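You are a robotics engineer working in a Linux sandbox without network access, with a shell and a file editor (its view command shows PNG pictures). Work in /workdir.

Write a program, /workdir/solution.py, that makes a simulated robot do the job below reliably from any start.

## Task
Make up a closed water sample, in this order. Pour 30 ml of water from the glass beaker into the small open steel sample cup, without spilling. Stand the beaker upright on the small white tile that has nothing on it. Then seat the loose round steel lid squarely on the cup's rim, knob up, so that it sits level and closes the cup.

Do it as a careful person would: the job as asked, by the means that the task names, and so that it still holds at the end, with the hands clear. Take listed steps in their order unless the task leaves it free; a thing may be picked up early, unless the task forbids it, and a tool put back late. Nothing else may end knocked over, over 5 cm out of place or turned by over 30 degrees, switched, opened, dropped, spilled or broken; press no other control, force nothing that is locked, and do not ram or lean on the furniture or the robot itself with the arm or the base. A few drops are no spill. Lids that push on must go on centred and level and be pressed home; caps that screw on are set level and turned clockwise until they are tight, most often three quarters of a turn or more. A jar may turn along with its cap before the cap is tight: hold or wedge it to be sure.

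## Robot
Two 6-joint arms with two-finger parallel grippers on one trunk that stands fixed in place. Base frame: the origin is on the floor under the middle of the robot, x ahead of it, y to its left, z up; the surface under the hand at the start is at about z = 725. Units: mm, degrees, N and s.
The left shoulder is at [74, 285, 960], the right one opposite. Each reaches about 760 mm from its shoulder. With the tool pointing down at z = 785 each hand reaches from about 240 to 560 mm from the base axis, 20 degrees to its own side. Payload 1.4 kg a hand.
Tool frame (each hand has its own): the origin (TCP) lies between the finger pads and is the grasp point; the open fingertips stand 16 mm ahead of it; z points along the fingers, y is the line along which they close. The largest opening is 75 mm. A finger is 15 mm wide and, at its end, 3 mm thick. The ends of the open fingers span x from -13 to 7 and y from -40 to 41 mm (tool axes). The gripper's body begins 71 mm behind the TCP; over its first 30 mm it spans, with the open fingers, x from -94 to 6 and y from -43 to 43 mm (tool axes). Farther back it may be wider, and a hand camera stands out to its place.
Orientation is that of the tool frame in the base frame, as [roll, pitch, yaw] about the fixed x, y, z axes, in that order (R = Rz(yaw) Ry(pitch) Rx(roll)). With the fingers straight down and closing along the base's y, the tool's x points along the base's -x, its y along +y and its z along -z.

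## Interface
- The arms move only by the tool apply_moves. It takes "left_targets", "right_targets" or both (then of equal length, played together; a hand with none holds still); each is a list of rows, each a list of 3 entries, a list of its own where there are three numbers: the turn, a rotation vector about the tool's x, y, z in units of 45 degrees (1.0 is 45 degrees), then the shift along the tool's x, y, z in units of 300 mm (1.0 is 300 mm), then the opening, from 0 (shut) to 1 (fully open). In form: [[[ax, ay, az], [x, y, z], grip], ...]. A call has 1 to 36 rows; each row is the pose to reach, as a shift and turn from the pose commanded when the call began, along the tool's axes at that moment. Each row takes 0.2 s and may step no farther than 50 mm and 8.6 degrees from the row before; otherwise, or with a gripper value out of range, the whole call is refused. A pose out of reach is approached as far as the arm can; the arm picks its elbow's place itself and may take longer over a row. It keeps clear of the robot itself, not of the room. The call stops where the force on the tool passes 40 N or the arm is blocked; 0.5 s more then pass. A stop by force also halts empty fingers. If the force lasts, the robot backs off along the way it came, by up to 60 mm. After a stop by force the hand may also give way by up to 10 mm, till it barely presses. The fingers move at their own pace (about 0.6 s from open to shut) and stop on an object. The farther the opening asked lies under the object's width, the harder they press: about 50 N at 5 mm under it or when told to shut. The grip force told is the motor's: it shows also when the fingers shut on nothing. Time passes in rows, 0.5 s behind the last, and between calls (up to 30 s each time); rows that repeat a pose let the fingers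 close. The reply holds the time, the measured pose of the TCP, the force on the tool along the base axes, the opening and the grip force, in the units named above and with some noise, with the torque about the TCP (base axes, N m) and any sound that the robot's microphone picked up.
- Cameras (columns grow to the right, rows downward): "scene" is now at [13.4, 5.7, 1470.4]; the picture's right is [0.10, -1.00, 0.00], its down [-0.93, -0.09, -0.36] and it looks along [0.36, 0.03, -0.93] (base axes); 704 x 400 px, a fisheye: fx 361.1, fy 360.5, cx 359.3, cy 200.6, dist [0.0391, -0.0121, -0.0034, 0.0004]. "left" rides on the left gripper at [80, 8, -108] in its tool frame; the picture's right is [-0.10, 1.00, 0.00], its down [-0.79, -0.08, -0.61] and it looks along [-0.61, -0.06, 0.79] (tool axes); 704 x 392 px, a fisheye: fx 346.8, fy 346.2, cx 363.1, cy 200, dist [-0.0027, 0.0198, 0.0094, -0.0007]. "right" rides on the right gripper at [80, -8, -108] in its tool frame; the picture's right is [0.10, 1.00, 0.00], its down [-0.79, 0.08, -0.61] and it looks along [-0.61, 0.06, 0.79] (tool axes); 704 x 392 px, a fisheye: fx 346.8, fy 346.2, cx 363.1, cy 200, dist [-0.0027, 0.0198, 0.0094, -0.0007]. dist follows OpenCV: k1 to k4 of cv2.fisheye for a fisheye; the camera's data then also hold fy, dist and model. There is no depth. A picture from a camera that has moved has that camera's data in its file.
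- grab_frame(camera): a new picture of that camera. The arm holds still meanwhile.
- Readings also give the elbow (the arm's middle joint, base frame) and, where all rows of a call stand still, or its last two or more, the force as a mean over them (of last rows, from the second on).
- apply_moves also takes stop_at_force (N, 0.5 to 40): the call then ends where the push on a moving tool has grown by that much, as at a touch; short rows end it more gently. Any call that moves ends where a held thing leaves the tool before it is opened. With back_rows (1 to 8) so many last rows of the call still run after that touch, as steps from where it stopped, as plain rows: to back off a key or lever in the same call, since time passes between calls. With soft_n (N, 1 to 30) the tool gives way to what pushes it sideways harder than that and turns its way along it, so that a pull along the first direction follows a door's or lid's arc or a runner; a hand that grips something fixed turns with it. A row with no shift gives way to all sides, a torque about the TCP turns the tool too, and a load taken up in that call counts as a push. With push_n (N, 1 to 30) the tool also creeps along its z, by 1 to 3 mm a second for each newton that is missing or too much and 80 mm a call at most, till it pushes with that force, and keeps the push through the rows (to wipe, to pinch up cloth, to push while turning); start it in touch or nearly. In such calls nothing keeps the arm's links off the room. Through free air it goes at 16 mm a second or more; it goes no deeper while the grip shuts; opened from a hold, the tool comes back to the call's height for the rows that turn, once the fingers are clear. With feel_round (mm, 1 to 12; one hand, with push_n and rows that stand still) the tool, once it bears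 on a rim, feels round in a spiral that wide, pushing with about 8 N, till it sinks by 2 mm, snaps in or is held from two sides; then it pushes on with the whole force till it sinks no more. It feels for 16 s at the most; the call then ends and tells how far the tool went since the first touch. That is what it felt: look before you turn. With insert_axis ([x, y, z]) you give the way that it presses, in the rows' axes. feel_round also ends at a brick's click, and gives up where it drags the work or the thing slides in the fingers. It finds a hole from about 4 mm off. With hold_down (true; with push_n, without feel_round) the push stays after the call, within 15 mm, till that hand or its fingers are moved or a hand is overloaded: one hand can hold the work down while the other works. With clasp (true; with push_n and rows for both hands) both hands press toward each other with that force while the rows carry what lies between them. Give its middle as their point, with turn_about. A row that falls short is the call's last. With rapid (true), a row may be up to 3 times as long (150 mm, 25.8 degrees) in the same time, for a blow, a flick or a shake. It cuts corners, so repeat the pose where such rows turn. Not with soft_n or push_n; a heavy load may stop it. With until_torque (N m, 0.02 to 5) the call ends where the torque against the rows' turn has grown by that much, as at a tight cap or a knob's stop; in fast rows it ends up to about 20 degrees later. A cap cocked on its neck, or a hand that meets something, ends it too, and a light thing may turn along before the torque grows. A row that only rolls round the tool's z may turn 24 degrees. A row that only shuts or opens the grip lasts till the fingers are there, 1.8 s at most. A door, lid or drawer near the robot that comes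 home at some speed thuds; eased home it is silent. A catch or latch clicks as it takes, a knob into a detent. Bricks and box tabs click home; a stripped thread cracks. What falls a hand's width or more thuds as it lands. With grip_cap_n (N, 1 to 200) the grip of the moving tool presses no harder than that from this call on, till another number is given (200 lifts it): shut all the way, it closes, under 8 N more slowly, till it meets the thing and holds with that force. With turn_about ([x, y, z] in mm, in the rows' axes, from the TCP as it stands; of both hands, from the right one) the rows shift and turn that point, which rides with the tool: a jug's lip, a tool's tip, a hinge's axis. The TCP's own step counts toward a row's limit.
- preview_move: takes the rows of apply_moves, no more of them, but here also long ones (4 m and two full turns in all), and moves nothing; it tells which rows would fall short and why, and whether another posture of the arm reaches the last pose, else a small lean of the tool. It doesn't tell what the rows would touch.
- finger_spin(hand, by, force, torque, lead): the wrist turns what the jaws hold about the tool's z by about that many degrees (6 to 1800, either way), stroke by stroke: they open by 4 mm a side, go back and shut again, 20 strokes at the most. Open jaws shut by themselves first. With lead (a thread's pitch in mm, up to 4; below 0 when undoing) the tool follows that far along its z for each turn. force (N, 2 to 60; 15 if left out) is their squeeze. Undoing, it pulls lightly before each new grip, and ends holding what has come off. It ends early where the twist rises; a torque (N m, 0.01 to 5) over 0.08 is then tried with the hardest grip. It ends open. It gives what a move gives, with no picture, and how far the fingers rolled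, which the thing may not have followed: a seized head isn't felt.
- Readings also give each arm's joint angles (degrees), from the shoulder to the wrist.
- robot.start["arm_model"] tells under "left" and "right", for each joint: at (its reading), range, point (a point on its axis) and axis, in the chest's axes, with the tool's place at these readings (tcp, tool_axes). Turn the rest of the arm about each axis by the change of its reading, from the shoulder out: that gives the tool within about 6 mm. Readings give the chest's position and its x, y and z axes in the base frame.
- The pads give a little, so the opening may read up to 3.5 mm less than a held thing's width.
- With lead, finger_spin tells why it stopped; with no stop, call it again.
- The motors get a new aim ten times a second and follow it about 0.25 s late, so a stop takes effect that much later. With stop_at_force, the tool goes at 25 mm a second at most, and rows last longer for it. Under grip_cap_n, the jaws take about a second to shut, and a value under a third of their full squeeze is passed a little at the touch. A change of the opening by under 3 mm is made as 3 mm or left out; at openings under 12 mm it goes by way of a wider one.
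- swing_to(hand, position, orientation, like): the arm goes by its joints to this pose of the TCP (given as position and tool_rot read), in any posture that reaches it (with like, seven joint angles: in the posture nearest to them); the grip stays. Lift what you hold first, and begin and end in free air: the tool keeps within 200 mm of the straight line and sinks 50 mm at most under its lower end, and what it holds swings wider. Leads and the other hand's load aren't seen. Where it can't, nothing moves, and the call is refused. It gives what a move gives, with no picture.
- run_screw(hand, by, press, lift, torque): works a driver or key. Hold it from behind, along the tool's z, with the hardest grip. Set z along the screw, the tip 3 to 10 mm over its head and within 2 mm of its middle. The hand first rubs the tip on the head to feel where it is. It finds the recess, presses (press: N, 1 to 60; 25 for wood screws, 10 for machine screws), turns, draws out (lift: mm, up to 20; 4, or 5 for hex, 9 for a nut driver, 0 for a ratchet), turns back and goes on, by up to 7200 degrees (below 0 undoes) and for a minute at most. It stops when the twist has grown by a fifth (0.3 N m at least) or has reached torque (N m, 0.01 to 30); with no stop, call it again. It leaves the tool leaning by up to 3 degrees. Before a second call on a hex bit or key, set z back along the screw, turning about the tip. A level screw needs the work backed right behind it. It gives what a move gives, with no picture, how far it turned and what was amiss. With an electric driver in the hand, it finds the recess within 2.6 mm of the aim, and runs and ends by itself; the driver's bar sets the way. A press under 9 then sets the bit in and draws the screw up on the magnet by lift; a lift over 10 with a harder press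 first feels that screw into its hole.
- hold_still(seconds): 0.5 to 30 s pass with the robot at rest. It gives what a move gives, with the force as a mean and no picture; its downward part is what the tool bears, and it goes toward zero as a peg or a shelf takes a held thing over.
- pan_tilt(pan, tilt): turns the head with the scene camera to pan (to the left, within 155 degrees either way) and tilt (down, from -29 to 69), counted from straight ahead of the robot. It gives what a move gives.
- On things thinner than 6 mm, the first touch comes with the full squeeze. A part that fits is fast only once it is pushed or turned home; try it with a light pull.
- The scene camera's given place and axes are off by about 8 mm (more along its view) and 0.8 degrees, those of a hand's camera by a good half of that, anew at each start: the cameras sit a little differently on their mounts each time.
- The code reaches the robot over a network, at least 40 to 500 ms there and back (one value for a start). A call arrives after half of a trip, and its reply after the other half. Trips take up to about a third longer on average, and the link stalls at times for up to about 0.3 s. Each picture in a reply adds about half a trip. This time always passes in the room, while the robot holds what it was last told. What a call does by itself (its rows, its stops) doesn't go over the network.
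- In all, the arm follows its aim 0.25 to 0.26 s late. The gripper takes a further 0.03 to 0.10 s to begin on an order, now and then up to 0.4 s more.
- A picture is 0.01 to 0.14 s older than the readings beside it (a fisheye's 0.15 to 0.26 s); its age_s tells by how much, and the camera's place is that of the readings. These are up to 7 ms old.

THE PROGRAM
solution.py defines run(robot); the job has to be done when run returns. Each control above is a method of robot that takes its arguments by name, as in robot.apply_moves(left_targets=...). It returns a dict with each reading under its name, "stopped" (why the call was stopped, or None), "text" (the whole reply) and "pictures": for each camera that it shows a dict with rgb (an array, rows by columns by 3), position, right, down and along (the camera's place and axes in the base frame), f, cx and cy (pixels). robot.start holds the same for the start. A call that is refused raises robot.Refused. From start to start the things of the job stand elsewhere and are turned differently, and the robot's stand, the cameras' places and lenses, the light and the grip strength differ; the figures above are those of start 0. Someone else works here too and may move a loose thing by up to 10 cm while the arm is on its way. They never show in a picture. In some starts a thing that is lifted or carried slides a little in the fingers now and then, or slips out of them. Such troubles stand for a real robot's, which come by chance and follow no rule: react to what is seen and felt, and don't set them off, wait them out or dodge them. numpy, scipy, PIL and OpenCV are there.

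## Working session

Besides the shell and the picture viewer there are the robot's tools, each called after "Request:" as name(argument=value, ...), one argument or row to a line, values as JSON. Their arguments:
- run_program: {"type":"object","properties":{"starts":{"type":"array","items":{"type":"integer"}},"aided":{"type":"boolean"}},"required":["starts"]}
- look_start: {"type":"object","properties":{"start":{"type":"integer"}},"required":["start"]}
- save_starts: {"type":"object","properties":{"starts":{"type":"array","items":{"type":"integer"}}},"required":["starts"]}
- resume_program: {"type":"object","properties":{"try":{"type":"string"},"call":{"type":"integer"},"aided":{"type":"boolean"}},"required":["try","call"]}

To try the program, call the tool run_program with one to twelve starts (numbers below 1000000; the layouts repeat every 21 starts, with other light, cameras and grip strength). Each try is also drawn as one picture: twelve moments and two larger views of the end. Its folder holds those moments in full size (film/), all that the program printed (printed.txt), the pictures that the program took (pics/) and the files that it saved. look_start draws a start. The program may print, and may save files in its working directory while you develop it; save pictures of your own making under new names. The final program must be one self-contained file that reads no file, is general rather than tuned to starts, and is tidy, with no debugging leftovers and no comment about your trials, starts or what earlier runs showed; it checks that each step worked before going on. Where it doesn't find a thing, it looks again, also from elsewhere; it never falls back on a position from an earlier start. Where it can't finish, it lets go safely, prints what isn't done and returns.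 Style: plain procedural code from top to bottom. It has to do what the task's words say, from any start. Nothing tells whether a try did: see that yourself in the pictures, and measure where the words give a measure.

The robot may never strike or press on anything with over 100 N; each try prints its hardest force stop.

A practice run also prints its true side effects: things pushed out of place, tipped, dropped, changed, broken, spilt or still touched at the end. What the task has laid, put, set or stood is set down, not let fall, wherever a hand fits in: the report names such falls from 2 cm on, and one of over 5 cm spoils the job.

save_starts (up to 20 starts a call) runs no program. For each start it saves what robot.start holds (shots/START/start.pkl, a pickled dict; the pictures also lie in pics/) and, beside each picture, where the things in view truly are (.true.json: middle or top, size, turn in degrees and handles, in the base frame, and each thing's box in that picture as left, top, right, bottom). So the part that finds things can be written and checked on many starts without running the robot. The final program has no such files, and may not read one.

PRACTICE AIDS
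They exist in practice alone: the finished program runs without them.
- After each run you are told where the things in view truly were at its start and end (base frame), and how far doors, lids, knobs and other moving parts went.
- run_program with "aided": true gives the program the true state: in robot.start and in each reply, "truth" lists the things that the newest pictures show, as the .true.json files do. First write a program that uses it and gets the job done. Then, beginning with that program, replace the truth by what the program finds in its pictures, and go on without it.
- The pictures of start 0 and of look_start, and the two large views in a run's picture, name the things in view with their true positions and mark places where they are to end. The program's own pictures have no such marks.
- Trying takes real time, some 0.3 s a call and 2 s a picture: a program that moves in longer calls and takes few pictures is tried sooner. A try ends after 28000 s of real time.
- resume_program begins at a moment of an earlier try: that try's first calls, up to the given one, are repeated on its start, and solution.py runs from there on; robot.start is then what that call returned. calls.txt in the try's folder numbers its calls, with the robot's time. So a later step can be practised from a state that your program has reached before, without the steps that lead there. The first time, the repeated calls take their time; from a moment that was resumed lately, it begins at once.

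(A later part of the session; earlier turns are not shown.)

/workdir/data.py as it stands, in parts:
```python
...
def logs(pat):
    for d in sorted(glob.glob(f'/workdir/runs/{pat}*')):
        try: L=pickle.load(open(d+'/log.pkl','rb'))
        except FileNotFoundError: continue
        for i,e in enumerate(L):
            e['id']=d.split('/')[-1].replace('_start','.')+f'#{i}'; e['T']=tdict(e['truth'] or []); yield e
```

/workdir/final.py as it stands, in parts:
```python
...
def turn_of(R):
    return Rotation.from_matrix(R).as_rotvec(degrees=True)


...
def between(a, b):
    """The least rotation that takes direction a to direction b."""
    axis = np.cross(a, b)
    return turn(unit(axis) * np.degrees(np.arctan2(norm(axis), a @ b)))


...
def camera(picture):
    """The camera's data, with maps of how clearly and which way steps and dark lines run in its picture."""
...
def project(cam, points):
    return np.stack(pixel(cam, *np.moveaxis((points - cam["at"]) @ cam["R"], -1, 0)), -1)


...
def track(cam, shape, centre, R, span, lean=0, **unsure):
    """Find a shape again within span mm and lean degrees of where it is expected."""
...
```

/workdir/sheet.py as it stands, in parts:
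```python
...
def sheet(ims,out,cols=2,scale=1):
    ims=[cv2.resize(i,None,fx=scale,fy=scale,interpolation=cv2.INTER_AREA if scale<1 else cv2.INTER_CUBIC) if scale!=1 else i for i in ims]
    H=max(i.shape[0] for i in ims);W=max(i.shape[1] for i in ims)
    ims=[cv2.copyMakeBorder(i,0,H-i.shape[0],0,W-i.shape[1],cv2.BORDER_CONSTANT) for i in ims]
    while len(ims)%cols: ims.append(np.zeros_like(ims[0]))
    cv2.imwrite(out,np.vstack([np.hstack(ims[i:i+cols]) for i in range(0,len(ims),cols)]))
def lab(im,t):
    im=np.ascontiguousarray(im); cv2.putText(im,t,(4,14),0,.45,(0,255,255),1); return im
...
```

View /workdir/view/s.png

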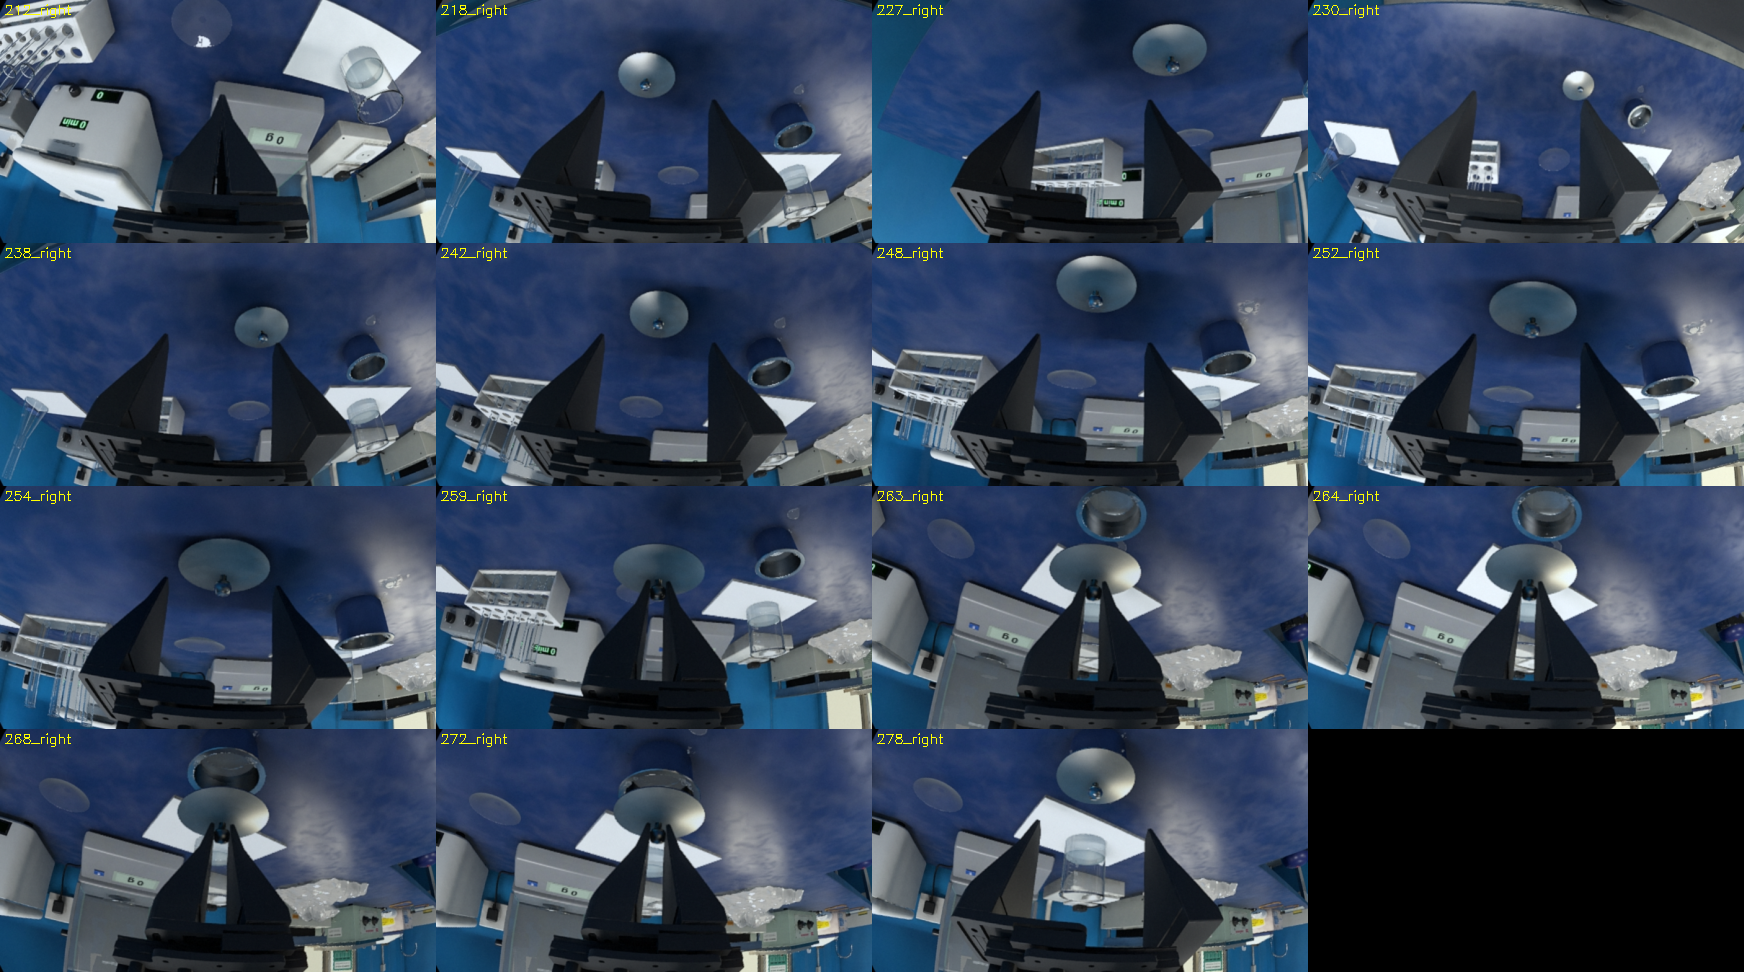

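```bash
cd /workdir && cat runs/035_start42/pics/278_right.json; cat > t_end.py <<'E'
import sys,glob,json,cv2,numpy as np,os
import final as P
def load(f):
    j=json.load(open(f[:-4]+'.json')); j['rgb']=cv2.imread(f)[:,:,::-1].copy(); return j
for d in sorted(glob.glob(f'runs/{sys.argv[1]}*')):
    fs=sorted(glob.glob(d+'/pics/*right.png'))
    out=[]
    cam=P.camera(load(fs[-1]))
    # lid: search along the line below the tool
    best=None
    c0=cam['at']+cam['R']@np.array([0,-0.35,0.93])*185
    lid=P.track(cam,P.lid_shape,c0,P.LEVEL,40,5)
    lid=P.track(cam,P.lid_shape,lid[0],P.LEVEL,6,5)
    # cup from the 4th last picture
    cs=[]
    for f in fs[-5:-2]:
        c2=P.camera(load(f)); cup=P.track(c2,P.cup_shape,lid[0]-3*P.UP,P.LEVEL,15,5)
        cs.append((np.round(P.turn_of(P.between(cup[1][:,2],lid[1][:,2]))[:2],1),round(cup[2],2),np.round(lid[0]-cup[0],1)))
    print(d[-7:],round(lid[2],2),*[f"{a} q{q} {o}" for a,q,o in cs],sep=' | ')
E
python3 t_end.py 035
```

```text
{"position": [253.7, -206.6, 892.1], "right": [-0.5148, 0.8571, -0.0165], "down": [0.2621, 0.1758, 0.9489], "along": [0.8162, 0.4842, -0.3152], "f": 346.8, "cx": 363.1, "cy": 200.0, "fy": 346.2, "dist": [-0.0027, 0.0198, 0.0094, -0.0007], "model": "fisheye", "age_s": 0.226}start42 | 0.85 | [-0.5 -2.4] q0.69 [-1.3 -1.5  6.6] | [ 0.1 -1.9] q0.71 [-1.6 -1.3  7. ] | [-0.5 -1.6] q0.53 [ 0.6 -0.3  3.9]
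start43 | 0.84 | [ 1.  -0.5] q0.78 [ 2.6 -2.5  1.3] | [ 0.5 -0.2] q0.76 [ 2.6 -2.5  1.5] | [0.1 0.2] q0.6 [-0.7 -0.4  1.8]
start44 | 0.84 | [0.3 0.6] q0.72 [-0.6 -3.1  2.9] | [0.4 0.3] q0.74 [-0.5 -3.1  2.8] | [-0.6  1.1] q0.57 [-1.   0.6  3.1]
start45 | 0.88 | [ 0.7 -0.4] q0.84 [-1.7  1.   2. ] | [ 0.6 -0.6] q0.85 [-1.7  1.   2.1] | [-0.3 -1.1] q0.56 [ 0.4 -0.6  2.1]
start46 | 0.86 | [0.1 0.2] q0.66 [ 0.8 -1.4  1.8] | [ 0.7 -0.8] q0.67 [ 1.  -1.6  1.7] | [ 0.  -0.6] q0.59 [-0.1  0.6  1.9]
start47 | 0.86 | [ 0.5 -1.1] q0.75 [ 1.  -2.6  2.2] | [ 0.1 -0.9] q0.74 [ 0.9 -2.8  2.5] | [-0.2 -0.3] q0.59 [ 1.5 -1.   2.3]
start48 | 0.91 | [-2.3  1.9] q0.45 [1.7 0.9 0.6] | [-1.2 -2.9] q0.44 [ 4.6  5.8 -7.3] | [-0.9 -2.9] q0.44 [ 4.6  7.7 -7.3]
start49 | 0.87 | [ 0.  -0.1] q0.82 [ 2.  -0.5  1.2] | [0.2 0. ] q0.82 [ 2.2 -0.4  1.1] | [ 0.  -0.4] q0.69 [-0.5 -0.6  1.2]
start50 | 0.79 | [ 0.4 -0.6] q0.4 [13.   7.2 -4.2] | [ 0.6 -2.6] q0.49 [ 8.   2.8 -7. ] | [ 0.3 -2.7] q0.42 [ 8.8  6.4 -5.3]
start51 | 0.87 | [-0.2  0.5] q0.79 [ 0.1 -2.3  2.2] | [-0.1  0.2] q0.79 [ 0.1 -2.3  2.1] | [-0.6  1.6] q0.54 [-0.5  0.7  2.9]
start52 | 0.89 | [ 0.7 -0.8] q0.78 [0.2 0.4 1.2] | [ 0.4 -0.4] q0.78 [-0.   0.5  2. ] | [-0.2  0.1] q0.61 [ 0.9 -0.1  2.1]
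```

```bash
cd /workdir && grep -n "DEV" prog.py | sed -n 1,60p | cut -c1-220; grep -h "lean\|seat" runs/0[23]*/notes.txt | cut -c1-200 | head -120
```

```text
48:def note(*a): pass  #DEV
169:                rgb=rgb,  #DEV
330:    note('spout', wrap(2 * votes.argmax()), 'lead %.3f' % (votes.max() - np.roll(votes, -votes.argmax())[13:-12].max()))  #DEV
347:    note('   water %.1f ml score %.2f' % (depths[5:-5][top].mean() * ML_PER_MM if top.any() else -1, score.max()))  #DEV
405:    if 'out of reach' in reply['text']: note('SHORT', reply['text'].split('can: ')[1].split('\n')[0])  #DEV
434:    note('   move', hand, p, 'err', p - pose(hand)[0], turn_of(R @ pose(hand)[1].T), 'F', STATE['reply'][hand + '_force'], 'w', width(hand))  #DEV
450:    p = pose(hand)[0]  #DEV
452:    note('press', pose(hand)[0] - p, STATE['reply'][hand + '_force'], STATE['reply']['stopped'], [l for l in STATE['reply']['text'].split('\n') if not l.startswith(('left_', 'right_', 'chest', 'head', 'time'))])  #DE
470:    note('mount', hand, R.T @ (seen - p), '%.2f' % quality)  #DEV
506:            note('survey', kind, centre, '%.2f' % score)  #DEV
547:    note('find', kind, centre, turn_of(between(UP, R[:, 2])), '%.2f' % quality)  #DEV
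558:    note('  follow', kind, centre, turn_of(between(UP, R[:, 2])), '%.2f' % quality)  #DEV
567:    note('  glimpse', kind, seen - centre, '%.2f' % quality)  #DEV
672:    new = hold_of(pose(hand), *now)  #DEV
673:    note('hold', new[0], new[0] - ARM[hand]['hold'][0], turn_of(ARM[hand]['hold'][1].T @ new[1]), width(hand), firm)  #DEV
747:    note('grasp', toward, pitch, 'rel', wrap(toward - radial('left', centre)))  #DEV
794:    note('turn to', spot, 'by', by)  #DEV
840:                note('way', toward, 'margin', margin, 'clear', clear, 'side', held_side(ARM['left']['hold']))  #DEV
867:        note('  sight', centre, 'tilt %.1f' % np.degrees(np.arccos(R[2, 2])), 'error', read - centre, turn_of(between(R[:, 2], turned[:, 2])), '%.2f' % quality)  #DEV
900:        note('TILT', tilt, 'poured', poured, 'lip off', offset, twist)  #DEV
938:            note('RESULT', STATE['poured'])  #DEV
943:    water_in_cup(sight(view, 12, 4)[0], STATE["poured"])  #DEV
970:                note('stand', part, spot, 'side', side, 'clear', clearance(poses, "cup"))  #DEV
989:        note('   spot off', centre - stand_pose(spot, toward, gap)[0])  #DEV
1040:    note('knob', toward, pitch)  #DEV
1074:    look("right")  #DEV
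1093:    note('nudge', low, travel, Rotation.from_matrix(T).as_euler('xyz', degrees=True))  #DEV
1100:    look("right")  #DEV
1102:    look("right")  #DEV
1118:        note('SEAT lean', norm(lean), 'off', (centre - cup) @ upright, 'low', low)  #DEV
1151:            note('TROUBLE', trouble)  #DEV
SEAT lean 1.2 off [-0.1  4.4  2.3]
SEAT lean 1.5 off [6.2 2.7 3.5]
SEAT lean 5.5 off [2.9 9.1 4.6]
SEAT lean 0.1 off [5.9 3.  1.6]
SEAT lean 3.7 off [4.6 2.4 4.5]
SEAT lean 5.2 off [10.1  5.6  6.4]
SEAT lean 0.5 off [4.3 6.8 3.2]
SEAT lean 0.4 off [9.4 9.8 4.9]
SEAT lean 0.5 off [-0.3 -1.7  2.3]
SEAT lean 0.8 off [5.4 3.7 2.6]
SEAT lean 3.1 off [ 0.3 -0.3  4.3]
TROUBLE the lid leans by 3 degrees and lies 0 mm off the cup's middle
SEAT lean 0.3 off [-1.   0.7  3.2]
SEAT lean 2.9 off [-0.1 -1.7  3.3]
TROUBLE the lid leans by 3 degrees and lies 2 mm off the cup's middle
SEAT lean 0.4 off [-0.3 -1.1  1.7]
SEAT lean 0.4 off [-1.9 -0.5  2.1]
SEAT lean 4.8 off [3.4 4.6 6.4]
TROUBLE the lid leans by 5 degrees and lies 6 mm off the cup's middle
SEAT lean 3.9 off [1.8 2.5 5.9]
TROUBLE the lid leans by 4 degrees and lies 3 mm off the cup's middle
SEAT lean 4.1 off [1.8 3.3 4.9]
TROUBLE the lid leans by 4 degrees and lies 4 mm off the cup's middle
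SEAT lean 4.5 off [2.7 4.6 5.1]
TROUBLE the lid leans by 5 degrees and lies 5 mm off the cup's middle
SEAT lean 4.0 off [1.5 2.2 4.6]
TROUBLE the lid leans by 4 degrees and lies 3 mm off the cup's middle
SEAT lean 3.5 off [1.1 0.3 4.1]
TROUBLE the lid leans by 3 degrees and lies 1 mm off the cup's middle
SEAT lean 4.1 off [ 1.  -0.2  4.6]
TROUBLE the lid leans by 4 degrees and lies 1 mm off the cup's middle
SEAT lean 4.5 off [ 2.2 -0.5  5.6]
TROUBLE the lid leans by 4 degrees and lies 2 mm off the cup's middle
SEAT lean 4.4 off [2.4 0.8 5.8]
TROUBLE the lid leans by 4 degrees and lies 2 mm off the cup's middle
SEAT lean 0.6 off [ 1.9 -0.6  2.6]
SEAT lean 3.3 off [0.7 0.8 5.6] low [ 0.7 -0.8 -0.1]
SEAT lean 0.3 off [ 2.3 -1.1  3.4] low [-0.3  1.   0.1]
SEAT lean 3.0 off [1.2 1.7 5.7] low [ 0.1 -1.  -0.1]
SEAT lean 0.5 off [ 2.2 -1.4  3.4] low [-0.2  1.   0.1]
SEAT lean 5.9 off [1.1 0.1 5.5] low [ 1.  -0.2  0. ]
SEAT lean 4.6 off [0.3 1.5 6.2] low [ 1.  -0.3 -0. ]
SEAT lean 7.3 off [0.6 1.7 5.2] low [ 1.  -0.2  0. ]
SEAT lean 3.7 off [1.1 0.2 6.4] low [ 1.  -0.3 -0. ]
SEAT lean 6.0 off [ 1.  -0.2  5.7] low [ 1.  -0.1  0. ]
SEAT lean 0.7 off [1.8 0.7 2.8] low [-1.  -0.1 -0. ]
SEAT lean 4.2 off [0.5 1.3 5. ] low [-0.9  0.5  0. ]
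SEAT lean 0.6 off [-0.5  1.6  2.7] low [-1.   0.1 -0. ]
SEAT lean 0.7 off [1.  2.3 3. ] low [-1.  -0.1 -0. ]
SEAT lean 0.6 off [ 1.3 -0.8  2.2] low [-1.   0.2 -0. ]
SEAT lean 3.6 off [-0.5 -2.5  4.6] low [-0.1  1.   0. ]
SEAT lean 3.7 off [-1.2 -2.2  3.9] low [-0.1  1.   0. ]
SEAT lean 0.7 off [-1.6  1.5  1.7] low [-1.  -0.2 -0. ]
SEAT lean 3.1 off [ 0.6 -0.6  3.8] low [0.3 0.9 0. ]
SEAT lean 0.6 off [1.  0.1 2.1] low [-1.  -0.3 -0. ]
SEAT lean 0.2 off [1.4 1.6 2.2] low [-0.8  0.6  0. ]
SEAT lean 0.4 off [-1.3  1.3  2.6] low [1.  0.1 0. ]
SEAT lean 0.3 off [0.7 1.  2.5] low [ 0.8 -0.7 -0. ]
SEAT lean 1.0 off [2.9 1.8 2.2] low [0.9 0.5 0.1]
SEAT lean 0.2 off [0.9 0.6 3.3] low [-0.5 -0.9 -0. ]
SEAT lean 0.4 off [1.1 0.4 2.1] low [-0. -1. -0.]
SEAT lean 4.0 off [-0.8 -1.5  2.9] low [ 1.   0.1 -0. ]
SEAT lean 0.6 off [4.2 0.6 0.9] low [ 1.  -0.1 -0. ]
SEAT lean 3.3 off [-1.1 -0.4  3.9] low [ 1.  -0.2 -0. ]
SEAT lean 0.4 off [0.7 0.5 1.8] low [-0.8 -0.6 -0. ]
SEAT lean 0.5 off [-0.4  2.1  2.6] low [-1.  -0.1  0. ]
SEAT lean 0.2 off [1.6 1.  2.8] low [-0.1  1.   0. ]
SEAT lean 0.4 off [-1.7 -1.1  2.7] low [-0.5  0.8  0. ]
SEAT lean 0.5 off [0.8 0.6 2.6] low [1.  0.2 0. ]
SEAT lean 3.0 off [3.  0.3 3.4] low [-0.2  1.   0. ]
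SEAT lean 0.3 off [3.8 1.3 1. ] low [-0.7 -0.7 -0.1]
SEAT lean 4.1 off [1.7 2.1 4.3] low [-0.9 -0.4 -0. ]
SEAT lean 1.3 off [-1.2 -1.4  2.5] low [-0.9 -0.4 -0. ]
SEAT lean 5.3 off [2.7 2.6 9.4] low [-0.5 -0.9 -0. ]
SEAT lean 3.6 off [-5.4 -2.7  3.8] low [ 0.2 -1.   0. ]
SEAT lean 3.5 off [-2.4 -6.5  4.3] low [ 0.2 -1.   0. ]
SEAT lean 2.8 off [ -1.8 -12.4   3.3] low [ 0.3 -1.   0. ]
SEAT lean 0.3 off [1.6 0.7 2.1] low [-1.   0.3 -0. ]
SEAT lean 3.8 off [2.2 0.6 7.7] low [-0.9 -0.5  0. ]
SEAT lean 0.1 off [-4.  -1.4  5.2] low [ 1.  0. -0.]
SEAT lean 4.0 off [-1.   1.9  4.1] low [1.  0.2 0. ]
SEAT lean 0.9 off [0.6 3.6 1.7] low [1.  0.1 0. ]
SEAT lean 3.2 off [ 0.9 -1.4  4.6] low [-0.2  1.  -0. ]
SEAT lean 0.4 off [1.5 0.  1.2] low [-1.  -0.3 -0. ]
SEAT lean 0.9 off [-2.3  2.6  1.3] low [0.1 1.  0.1]
SEAT lean 0.3 off [-0.7 -0.4  2.9] low [-0.9  0.5  0. ]
SEAT lean 3.6 off [1.  2.  4.9] low [-1.  -0.3 -0. ]
SEAT lean 0.7 off [-2.2 -0.1  3.2] low [-1.   0.2 -0. ]
SEAT lean 0.5 off [0.  2.  2.3] low [-0.9 -0.5 -0. ]
SEAT lean 0.5 off [-1.4 -1.3  2.1] low [-0.7 -0.7  0. ]
SEAT lean 0.0 off [1.5 0.3 2.7] low [-1.   0.1 -0.1]
SEAT lean 0.1 off [-0.  -0.9  2.6] low [ 0.1 -1.   0. ]
SEAT lean 0.4 off [ 0.5 -0.1  2.9] low [-0.9  0.5  0. ]
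SEAT lean 0.4 off [-1.3  0.5  1.7] low [-0.4  0.9  0. ]
SEAT lean 3.5 off [-1.3 -1.9  4.1] low [ 0.7  0.7 -0. ]
SEAT lean 0.8 off [-0.2  0.1  2.2] low [ 1.  0. -0.]
SEAT lean 0.5 off [-0.8 -0.6  1.9] low [-0.7 -0.7  0. ]
SEAT lean 0.5 off [-1.4  0.4  2. ] low [-1.   0.1  0. ]
SEAT lean 3.4 off [0.3 3.6 6.4] low [ 0.2 -1.  -0.1]
SEAT lean 1.4 off [0.2 0.6 4.4] low [1.  0.2 0. ]
SEAT lean 0.4 off [-0.1  0.5  2.2] low [-0.6 -0.8 -0. ]
SEAT lean 0.6 off [-0.6  3.7  2. ] low [-0.3 -1.  -0. ]
SEAT lean 0.3 off [ 0.9 -0.1  2.1] low [-0.7  0.7 -0. ]
SEAT lean 0.6 off [-0.3  1.2  2.6] low [ 0.9 -0.5 -0. ]
SEAT lean 0.9 off [-0.5  0.7  2.2] low [-0.9 -0.4  0. ]
SEAT lean 1.6 off [-1.   1.9  1.8] low [0.3 1.  0.1]
SEAT lean 3.6 off [-0.8 -0.1  2.1] low [0.8 0.5 0. ]
SEAT lean 0.4 off [ 1.3  0.4 -0.4] low [ 1.  -0.2  0. ]
```

```bash
cd /workdir && cat > t_end2.py <<'E'
import sys,glob,json,cv2,numpy as np,os
import final as P
from sheet import sheet,lab
def load(f):
    j=json.load(open(f[:-4]+'.json')); j['rgb']=cv2.imread(f)[:,:,::-1].copy(); return j
ims=[]
for d in sorted(glob.glob(f'runs/{sys.argv[1]}*')):
    fs=sorted(glob.glob(d+'/pics/*right.png'))
    pic=load(fs[-1]); cam=P.camera(pic)
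    c0=cam['at']+cam['R']@np.array([0,-0.35,0.93])*185
    lid=P.track(cam,P.lid_shape,c0,P.LEVEL,40,5)
    u,v=P.project(cam,lid[0][None])[0].astype(int)
    im=cv2.copyMakeBorder(pic['rgb'][:,:,::-1],100,100,100,100,0)[v+100-85:v+100+65,u+100-85:u+100+85]
    im=(255*(im/255.)**0.6).astype(np.uint8)
    ims.append(lab(cv2.resize(im,None,fx=2.6,fy=2.6,interpolation=cv2.INTER_CUBIC),d[-7:]))
sheet(ims,'view/s.png',4)
E
python3 t_end2.py 035
```

```text
(no output)
```

View /workdir/view/s.png

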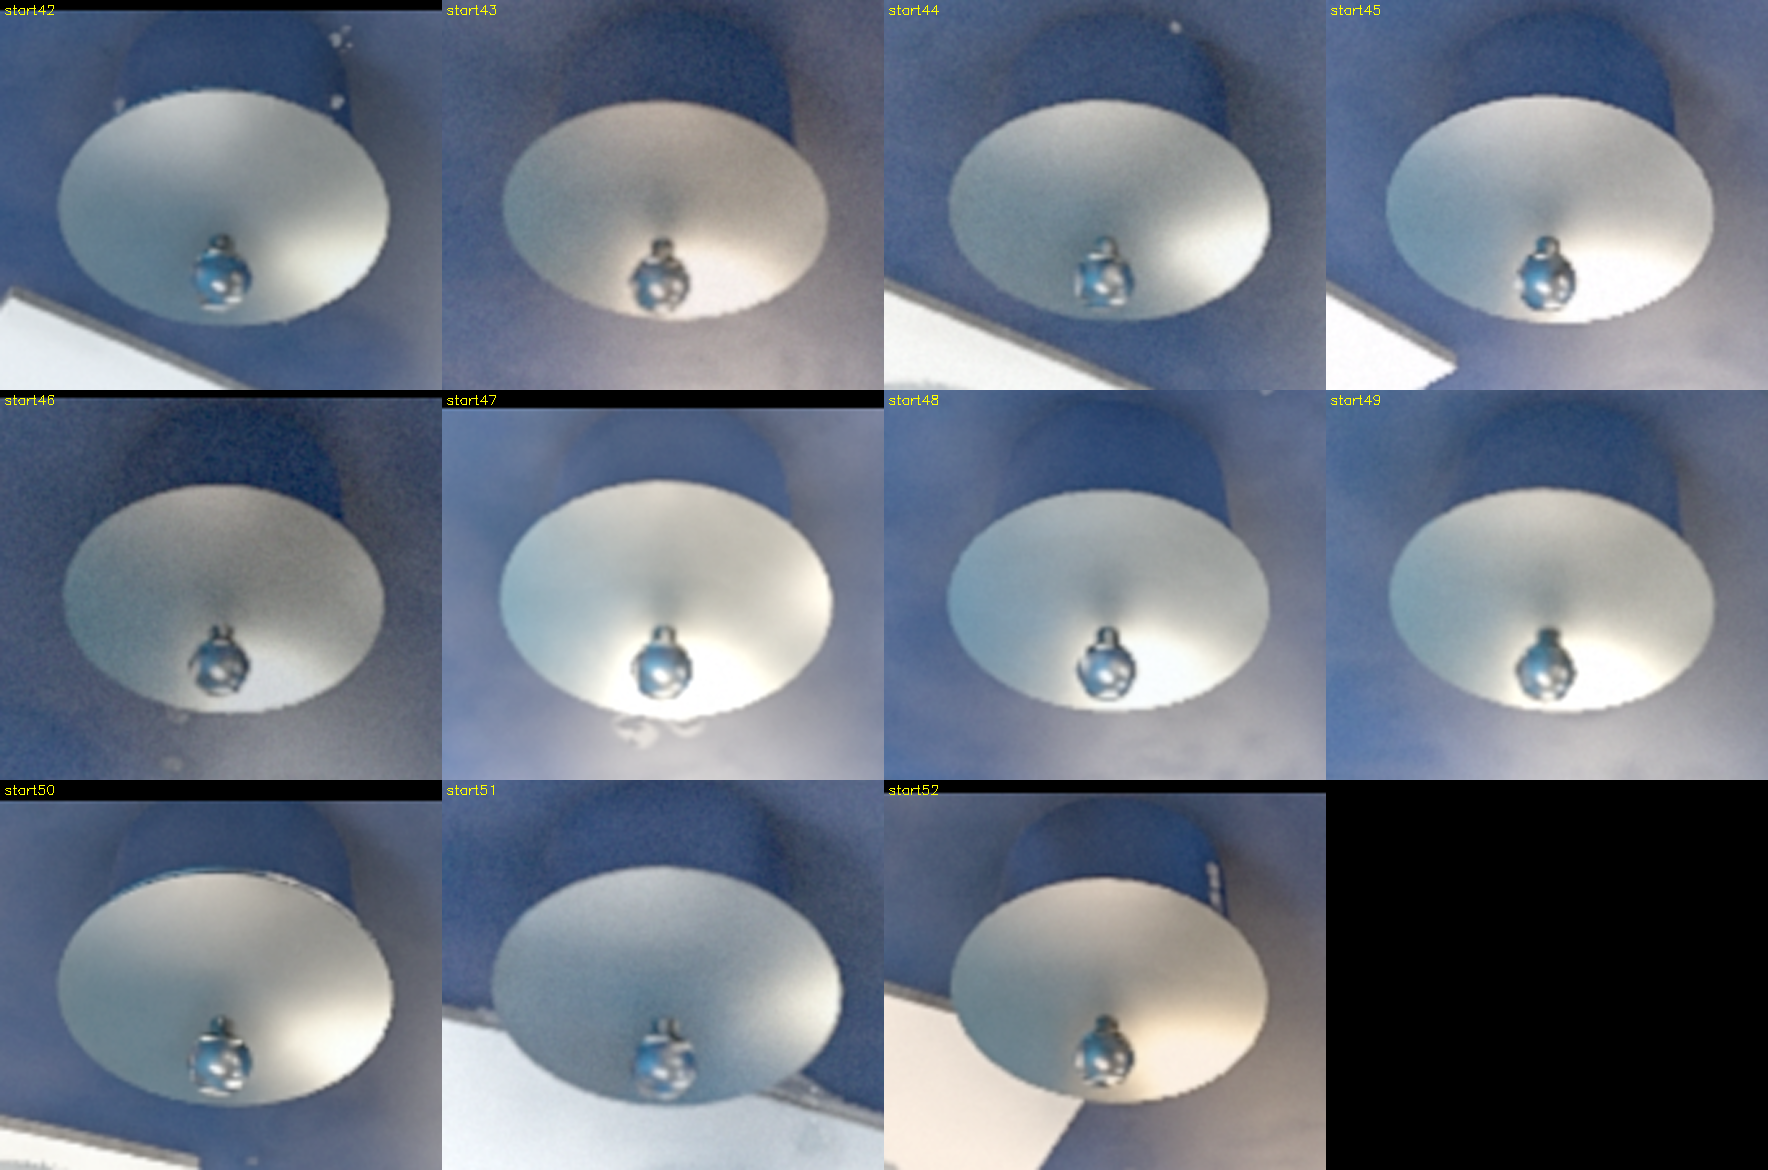

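```bash
cd /workdir && cat wrap.py; cat data.py; cat exp_seat.py; cat t_lid.py | head -60
```

```text
import sys; sys.path.insert(0,'/workdir')
import pickle, traceback, time, numpy as np
import prog
np.set_printoptions(precision=1,suppress=True,linewidth=200)
MAIN=None
NAMES={'lab beaker':'beaker','steel sample cup':'cup','flat cup lid':'lid','small white tile':'tile'}
class Proxy:
    def __init__(s,r):
        s.r=r; s.start=r.start; s.Refused=r.Refused; s.log=[]; s.last=r.start; s.f=open('notes.txt','w'); s.n=0; s.seen={}
    def note(s,*a):
        print(*[round(float(x),1) if isinstance(x,(float,np.floating)) else x for x in a],file=s.f,flush=True)
        if s.log: s.log[-1]['notes'].append(a)
    def changed(s,t):
        v=(t['centre'],t['tilt'],t['yaw']); c=s.seen.get(t['name'])!=v; s.seen[t['name']]=v; return c
    def __getattr__(s,name):
        def call(**k):
            r=getattr(s.r,name)(**k); s.n+=1
            if name=='grab_frame':
                c=k['camera']; fr=sys._getframe(2)
                s.log.append(dict(tag=fr.f_code.co_name,cam=c,pic=r['pictures'][c],r={k:v for k,v in s.last.items() if k!='pictures'},truth=r.get('truth'),notes=[],
                    arm=pickle.loads(pickle.dumps(prog.ARM)),place=dict(prog.PLACE),view=dict(fr.f_locals.get('view',{})),poured=prog.STATE.get('poured'),
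                    loc={k:v for k,v in fr.f_locals.items() if isinstance(v,(int,float,str,np.ndarray,tuple,np.floating))}))
                t=' '.join(f"{NAMES[t['name']]}={t['centre']}/{t['tilt']}/{t['yaw']:.0f}" for t in (r.get('truth') or []) if t['name'] in NAMES and s.changed(t)).replace('.0','').replace(', ',',')
                print(f"#{len(s.log)-1} call {s.n} t={s.last['time']} {c} {fr.f_code.co_name} | {t}",file=s.f,flush=True)
            elif name!='preview_move': s.last=r
            return r
        return call
def run(robot):
    p=Proxy(robot); prog.note=p.note; t=time.time()
    try: (MAIN or prog.run)(p)
    except Exception: traceback.print_exc(limit=-3,file=sys.stdout)
    finally:
        pickle.dump(p.log,open('log.pkl','wb')); print('real %.0f s'%(time.time()-t))
import pickle,glob,json,numpy as np
NAMES={'lab beaker':'beaker','steel sample cup':'cup','flat cup lid':'lid','small white tile':'tile'}
def tdict(things):
    out={}
    for t in things:
        if t['name'] in NAMES: out.setdefault(NAMES[t['name']],t)
    return out
def starts():
    for s in range(41):
        d=pickle.load(open(f'/workdir/shots/{s}/start.pkl','rb'))
        for c in ('scene','left','right'):
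            yield dict(id=f's{s}{c[0]}',cam=c,tag='start',pic=d['pictures'][c],r=d,T=tdict(json.load(open(f'/workdir/shots/{s}/pics/000_{c}.true.json'))['things']))
def logs(pat):
    for d in sorted(glob.glob(f'/workdir/runs/{pat}*')):
        try: L=pickle.load(open(d+'/log.pkl','rb'))
        except FileNotFoundError: continue
        for i,e in enumerate(L):
            e['id']=d.split('/')[-1].replace('_start','.')+f'#{i}'; e['T']=tdict(e['truth'] or []); yield e
import sys; sys.path.insert(0,'/workdir')
import wrap as W, prog
from prog import *
def main(robot):
    STATE.update(robot=robot, reply=robot.start, poured=0, error=(0, LEVEL))
    PLACE.clear(); LOST.update(SHAPE)
    for hand in PARK: ARM[hand] = {"grip": 1, "hold": None, "mount": np.zeros(3), "mount quality": 0}
    for i in range(3):
        print(i, attempt(close_cup))
        park('right')
W.MAIN=main
run=W.run
import numpy as np, data,sys
np.set_printoptions(precision=1,suppress=True,linewidth=170)
for pat in sys.argv[1:]:
  line='';run=None
  for e in data.logs(pat):
    if e['tag'] not in('lay_lid','close_cup','nudge_lid'): continue
    T=e['T']; r=e['id'].split('#')[0]
    if r!=run: print(line); print('==',r); run=r; line=''
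    if 'lid' in T and 'cup' in T:
        d=np.array(T['lid']['centre'])-T['cup']['centre']-[0,0,30]
        if d[2]<12: line+=' | %s%s %d,%d,%d/%d'%(e['tag'][0],e['id'].split('#')[1],*d,T['lid']['tilt'])
    for n in e['notes']:
        if n[0]=='SEAT lean': line+=' cup %s lean %.1f off %s low %s'%(T['cup']['centre'][:2] if 'cup' in T else '',n[1],n[3],n[5][:2]); print(line); line=''
        if n[0]=='nudge': line+=' nudge %.1f %s'%(n[2],n[3].round())
        if n[0]=='TROUBLE': print(line,'TROUBLE',n[1]); line=''
```

```bash
cd /workdir && cat > t_seat.py <<'E'
import numpy as np, data,sys,pickle
rows=[]
for pat in ('02[5-9]','03[0-4]'):
  for e in data.logs(pat):
    T=e['T']
    for n in e['notes']:
        if n[0]=='SEAT lean' and 'lid' in T and 'cup' in T:
            d=np.array(T['lid']['centre'])-T['cup']['centre']-[0,0,30]
            rows.append((e['id'],d,T['lid']['tilt'],n[1],np.array(n[3]),e))
pickle.dump(rows,open('/tmp/seat.pkl','wb'))
import collections
g=collections.defaultdict(list)
for r in rows: g[(int(r[1][2]),int(r[2]))].append(r)
for k in sorted(g):
    print(k,len(g[k]),'lean',np.round(sorted(r[3] for r in g[k]),1).tolist())
    print('      xy',collections.Counter(round(float(np.hypot(*r[1][:2])),1) for r in g[k]))
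print(rows[0][5]['T']['lid'])
E
python3 t_seat.py
```

```text
(0, 0) 53 lean [0.0, 0.1, 0.1, 0.2, 0.2, 0.2, 0.3, 0.3, 0.3, 0.3, 0.3, 0.3, 0.3, 0.4, 0.4, 0.4, 0.4, 0.4, 0.4, 0.4, 0.4, 0.4, 0.4, 0.4, 0.5, 0.5, 0.5, 0.5, 0.5, 0.5, 0.5, 0.6, 0.6, 0.6, 0.6, 0.6, 0.6, 0.6, 0.7, 0.7, 0.7, 0.7, 0.8, 0.9, 0.9, 0.9, 1.0, 1.3, 1.4, 1.6, 2.8, 3.5, 3.6]
      xy Counter({0.0: 23, 1.0: 19, 1.4: 11})
(1, 3) 3 lean [3.1, 3.5, 4.1]
      xy Counter({0.0: 3})
(2, 3) 9 lean [2.9, 3.0, 3.1, 3.2, 3.5, 3.6, 4.0, 4.1, 4.2]
      xy Counter({1.0: 5, 0.0: 2, 1.4: 1, 2.0: 1})
(2, 4) 18 lean [3.0, 3.3, 3.3, 3.4, 3.6, 3.6, 3.7, 3.7, 3.8, 3.9, 4.0, 4.0, 4.1, 4.4, 4.5, 4.5, 4.8, 5.3]
      xy Counter({2.2: 4, 2.8: 3, 4.5: 2, 1.0: 2, 1.4: 2, 2.0: 2, 3.6: 1, 3.2: 1, 3.0: 1})
(2, 5) 4 lean [4.6, 5.9, 6.0, 7.3]
      xy Counter({5.7: 2, 4.2: 1, 5.0: 1})
{'name': 'flat cup lid', 'centre': [439.0, 43.0, 778.0], 'size': [64.0, 64.0, 25.0], 'yaw': 158.0, 'tilt': 3, 'foot_top_z': [763.0, 792.0]}
```

```bash
cd /workdir && cat > solution.py <<'E'
def run(robot):
    r = robot.grab_frame(camera="right")
    for t in r["truth"]:
        if "cup" in t["name"]:
            print(t)
E
```

```text
(no output)
```

Request:
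resume_program(
  try="035_start42",
  call=244,
  aided=true,
)

```text
start 42: the program ran to its end; ended at 290 s after 1 calls; force stops 0; side effects: none; picture: runs/036_start42/film.png
truly, at the start (base frame, mm): lab beaker middle [336.0, 38.0, 772.0], turned 98.0 degrees; steel sample cup middle [375.0, -151.0, 746.0], turned -48.0 degrees; small white tile middle [549.0, -67.0, 728.0], turned -95.0 degrees; flat cup lid middle [308.0, -347.0, 737.0], turned -122.0 degrees; sixth sample cup rim top [375.0, -151.0, 766.0], turned -163.0 degrees; test tube middle [515.0, -463.0, 804.0], turned 161.0 degrees; watch glass middle [540.0, -310.0, 730.0], turned -90.0 degrees; test tube middle [516.0, -493.0, 804.0], turned 161.0 degrees; test tube middle [550.0, -491.0, 804.0], turned 147.0 degrees; test tube middle [518.0, -523.0, 804.0], turned 161.0 degrees; top drawer middle [451.0, -375.0, 616.0], slid to 0.0 (shut 0.0, open 455.0); test tube middle [556.0, -551.0, 804.0], turned 111.0 degrees; test tube rack middle [540.0, -540.0, 762.0], turned -87.0 degrees; test tube middle [525.0, -583.0, 804.0], turned 110.0 degrees
truly, at the end (base frame, mm): lab beaker middle [552.0, -64.0, 778.0], turned 88.0 degrees; steel sample cup middle [375.0, -151.0, 746.0], turned -48.0 degrees; small white tile middle [549.0, -67.0, 728.0], turned -95.0 degrees; flat cup lid middle [375.0, -151.0, 777.0], turned -98.0 degrees; sixth sample cup rim top [375.0, -151.0, 766.0], turned -163.0 degrees; watch glass middle [540.0, -310.0, 730.0], turned -90.0 degrees; test tube middle [515.0, -463.0, 804.0], turned 161.0 degrees; lab balance tare button middle [716.0, -240.0, 786.0], slid to -0.0 (shut 0.0, open 2.0); test tube middle [516.0, -493.0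, 804.0], turned 161.0 degrees; test tube middle [550.0, -491.0, 804.0], turned 147.0 degrees; test tube middle [518.0, -523.0, 804.0], turned 161.0 degrees; test tube rack middle [540.0, -540.0, 762.0], turned -87.0 degrees; test tube middle [556.0, -551.0, 804.0], turned 111.0 degrees; napkin pack middle [619.0, 373.0, 776.0], turned -81.0 degrees
truly, parts that move: top drawer slides from 0 (shut) to 455 (open) mm: 0 at the start, 0 to 0 on the way, 0 at the end; lab balance side door slides from 0 (shut) to 108 (open) mm: 0 at the start, 0 to 0 on the way, 0 at the end; hot plate dial turns from 0 (shut) to 270 (open) degrees: 0 at the start, 0 to 0 on the way, 0 at the end; second drawer slides from 0 (shut) to 455 (open) mm: 0 at the start, 0 to 0 on the way, 0 at the end; lab balance tare button slides from 0 (shut) to 2 (open) mm: -0 at the start, -0 to -0 on the way, -0 at the end
{'name': 'steel sample cup', 'centre': [375.0, -151.0, 746.0], 'size': [62.0, 59.0, 41.0], 'yaw': -48.0, 'tilt': 0, 'foot_top_z': [725.0, 766.0]}
{'name': 'flat cup lid', 'centre': [375.0, -151.0, 777.0], 'size': [64.0, 64.0, 25.0], 'yaw': -98.0, 'tilt': 3, 'foot_top_z': [763.0, 792.0]}
{'name': 'sixth sample cup rim', 'top': [375.0, -151.0, 766.0], 'size': [8.0, 8.0], 'yaw': -163.0}
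```

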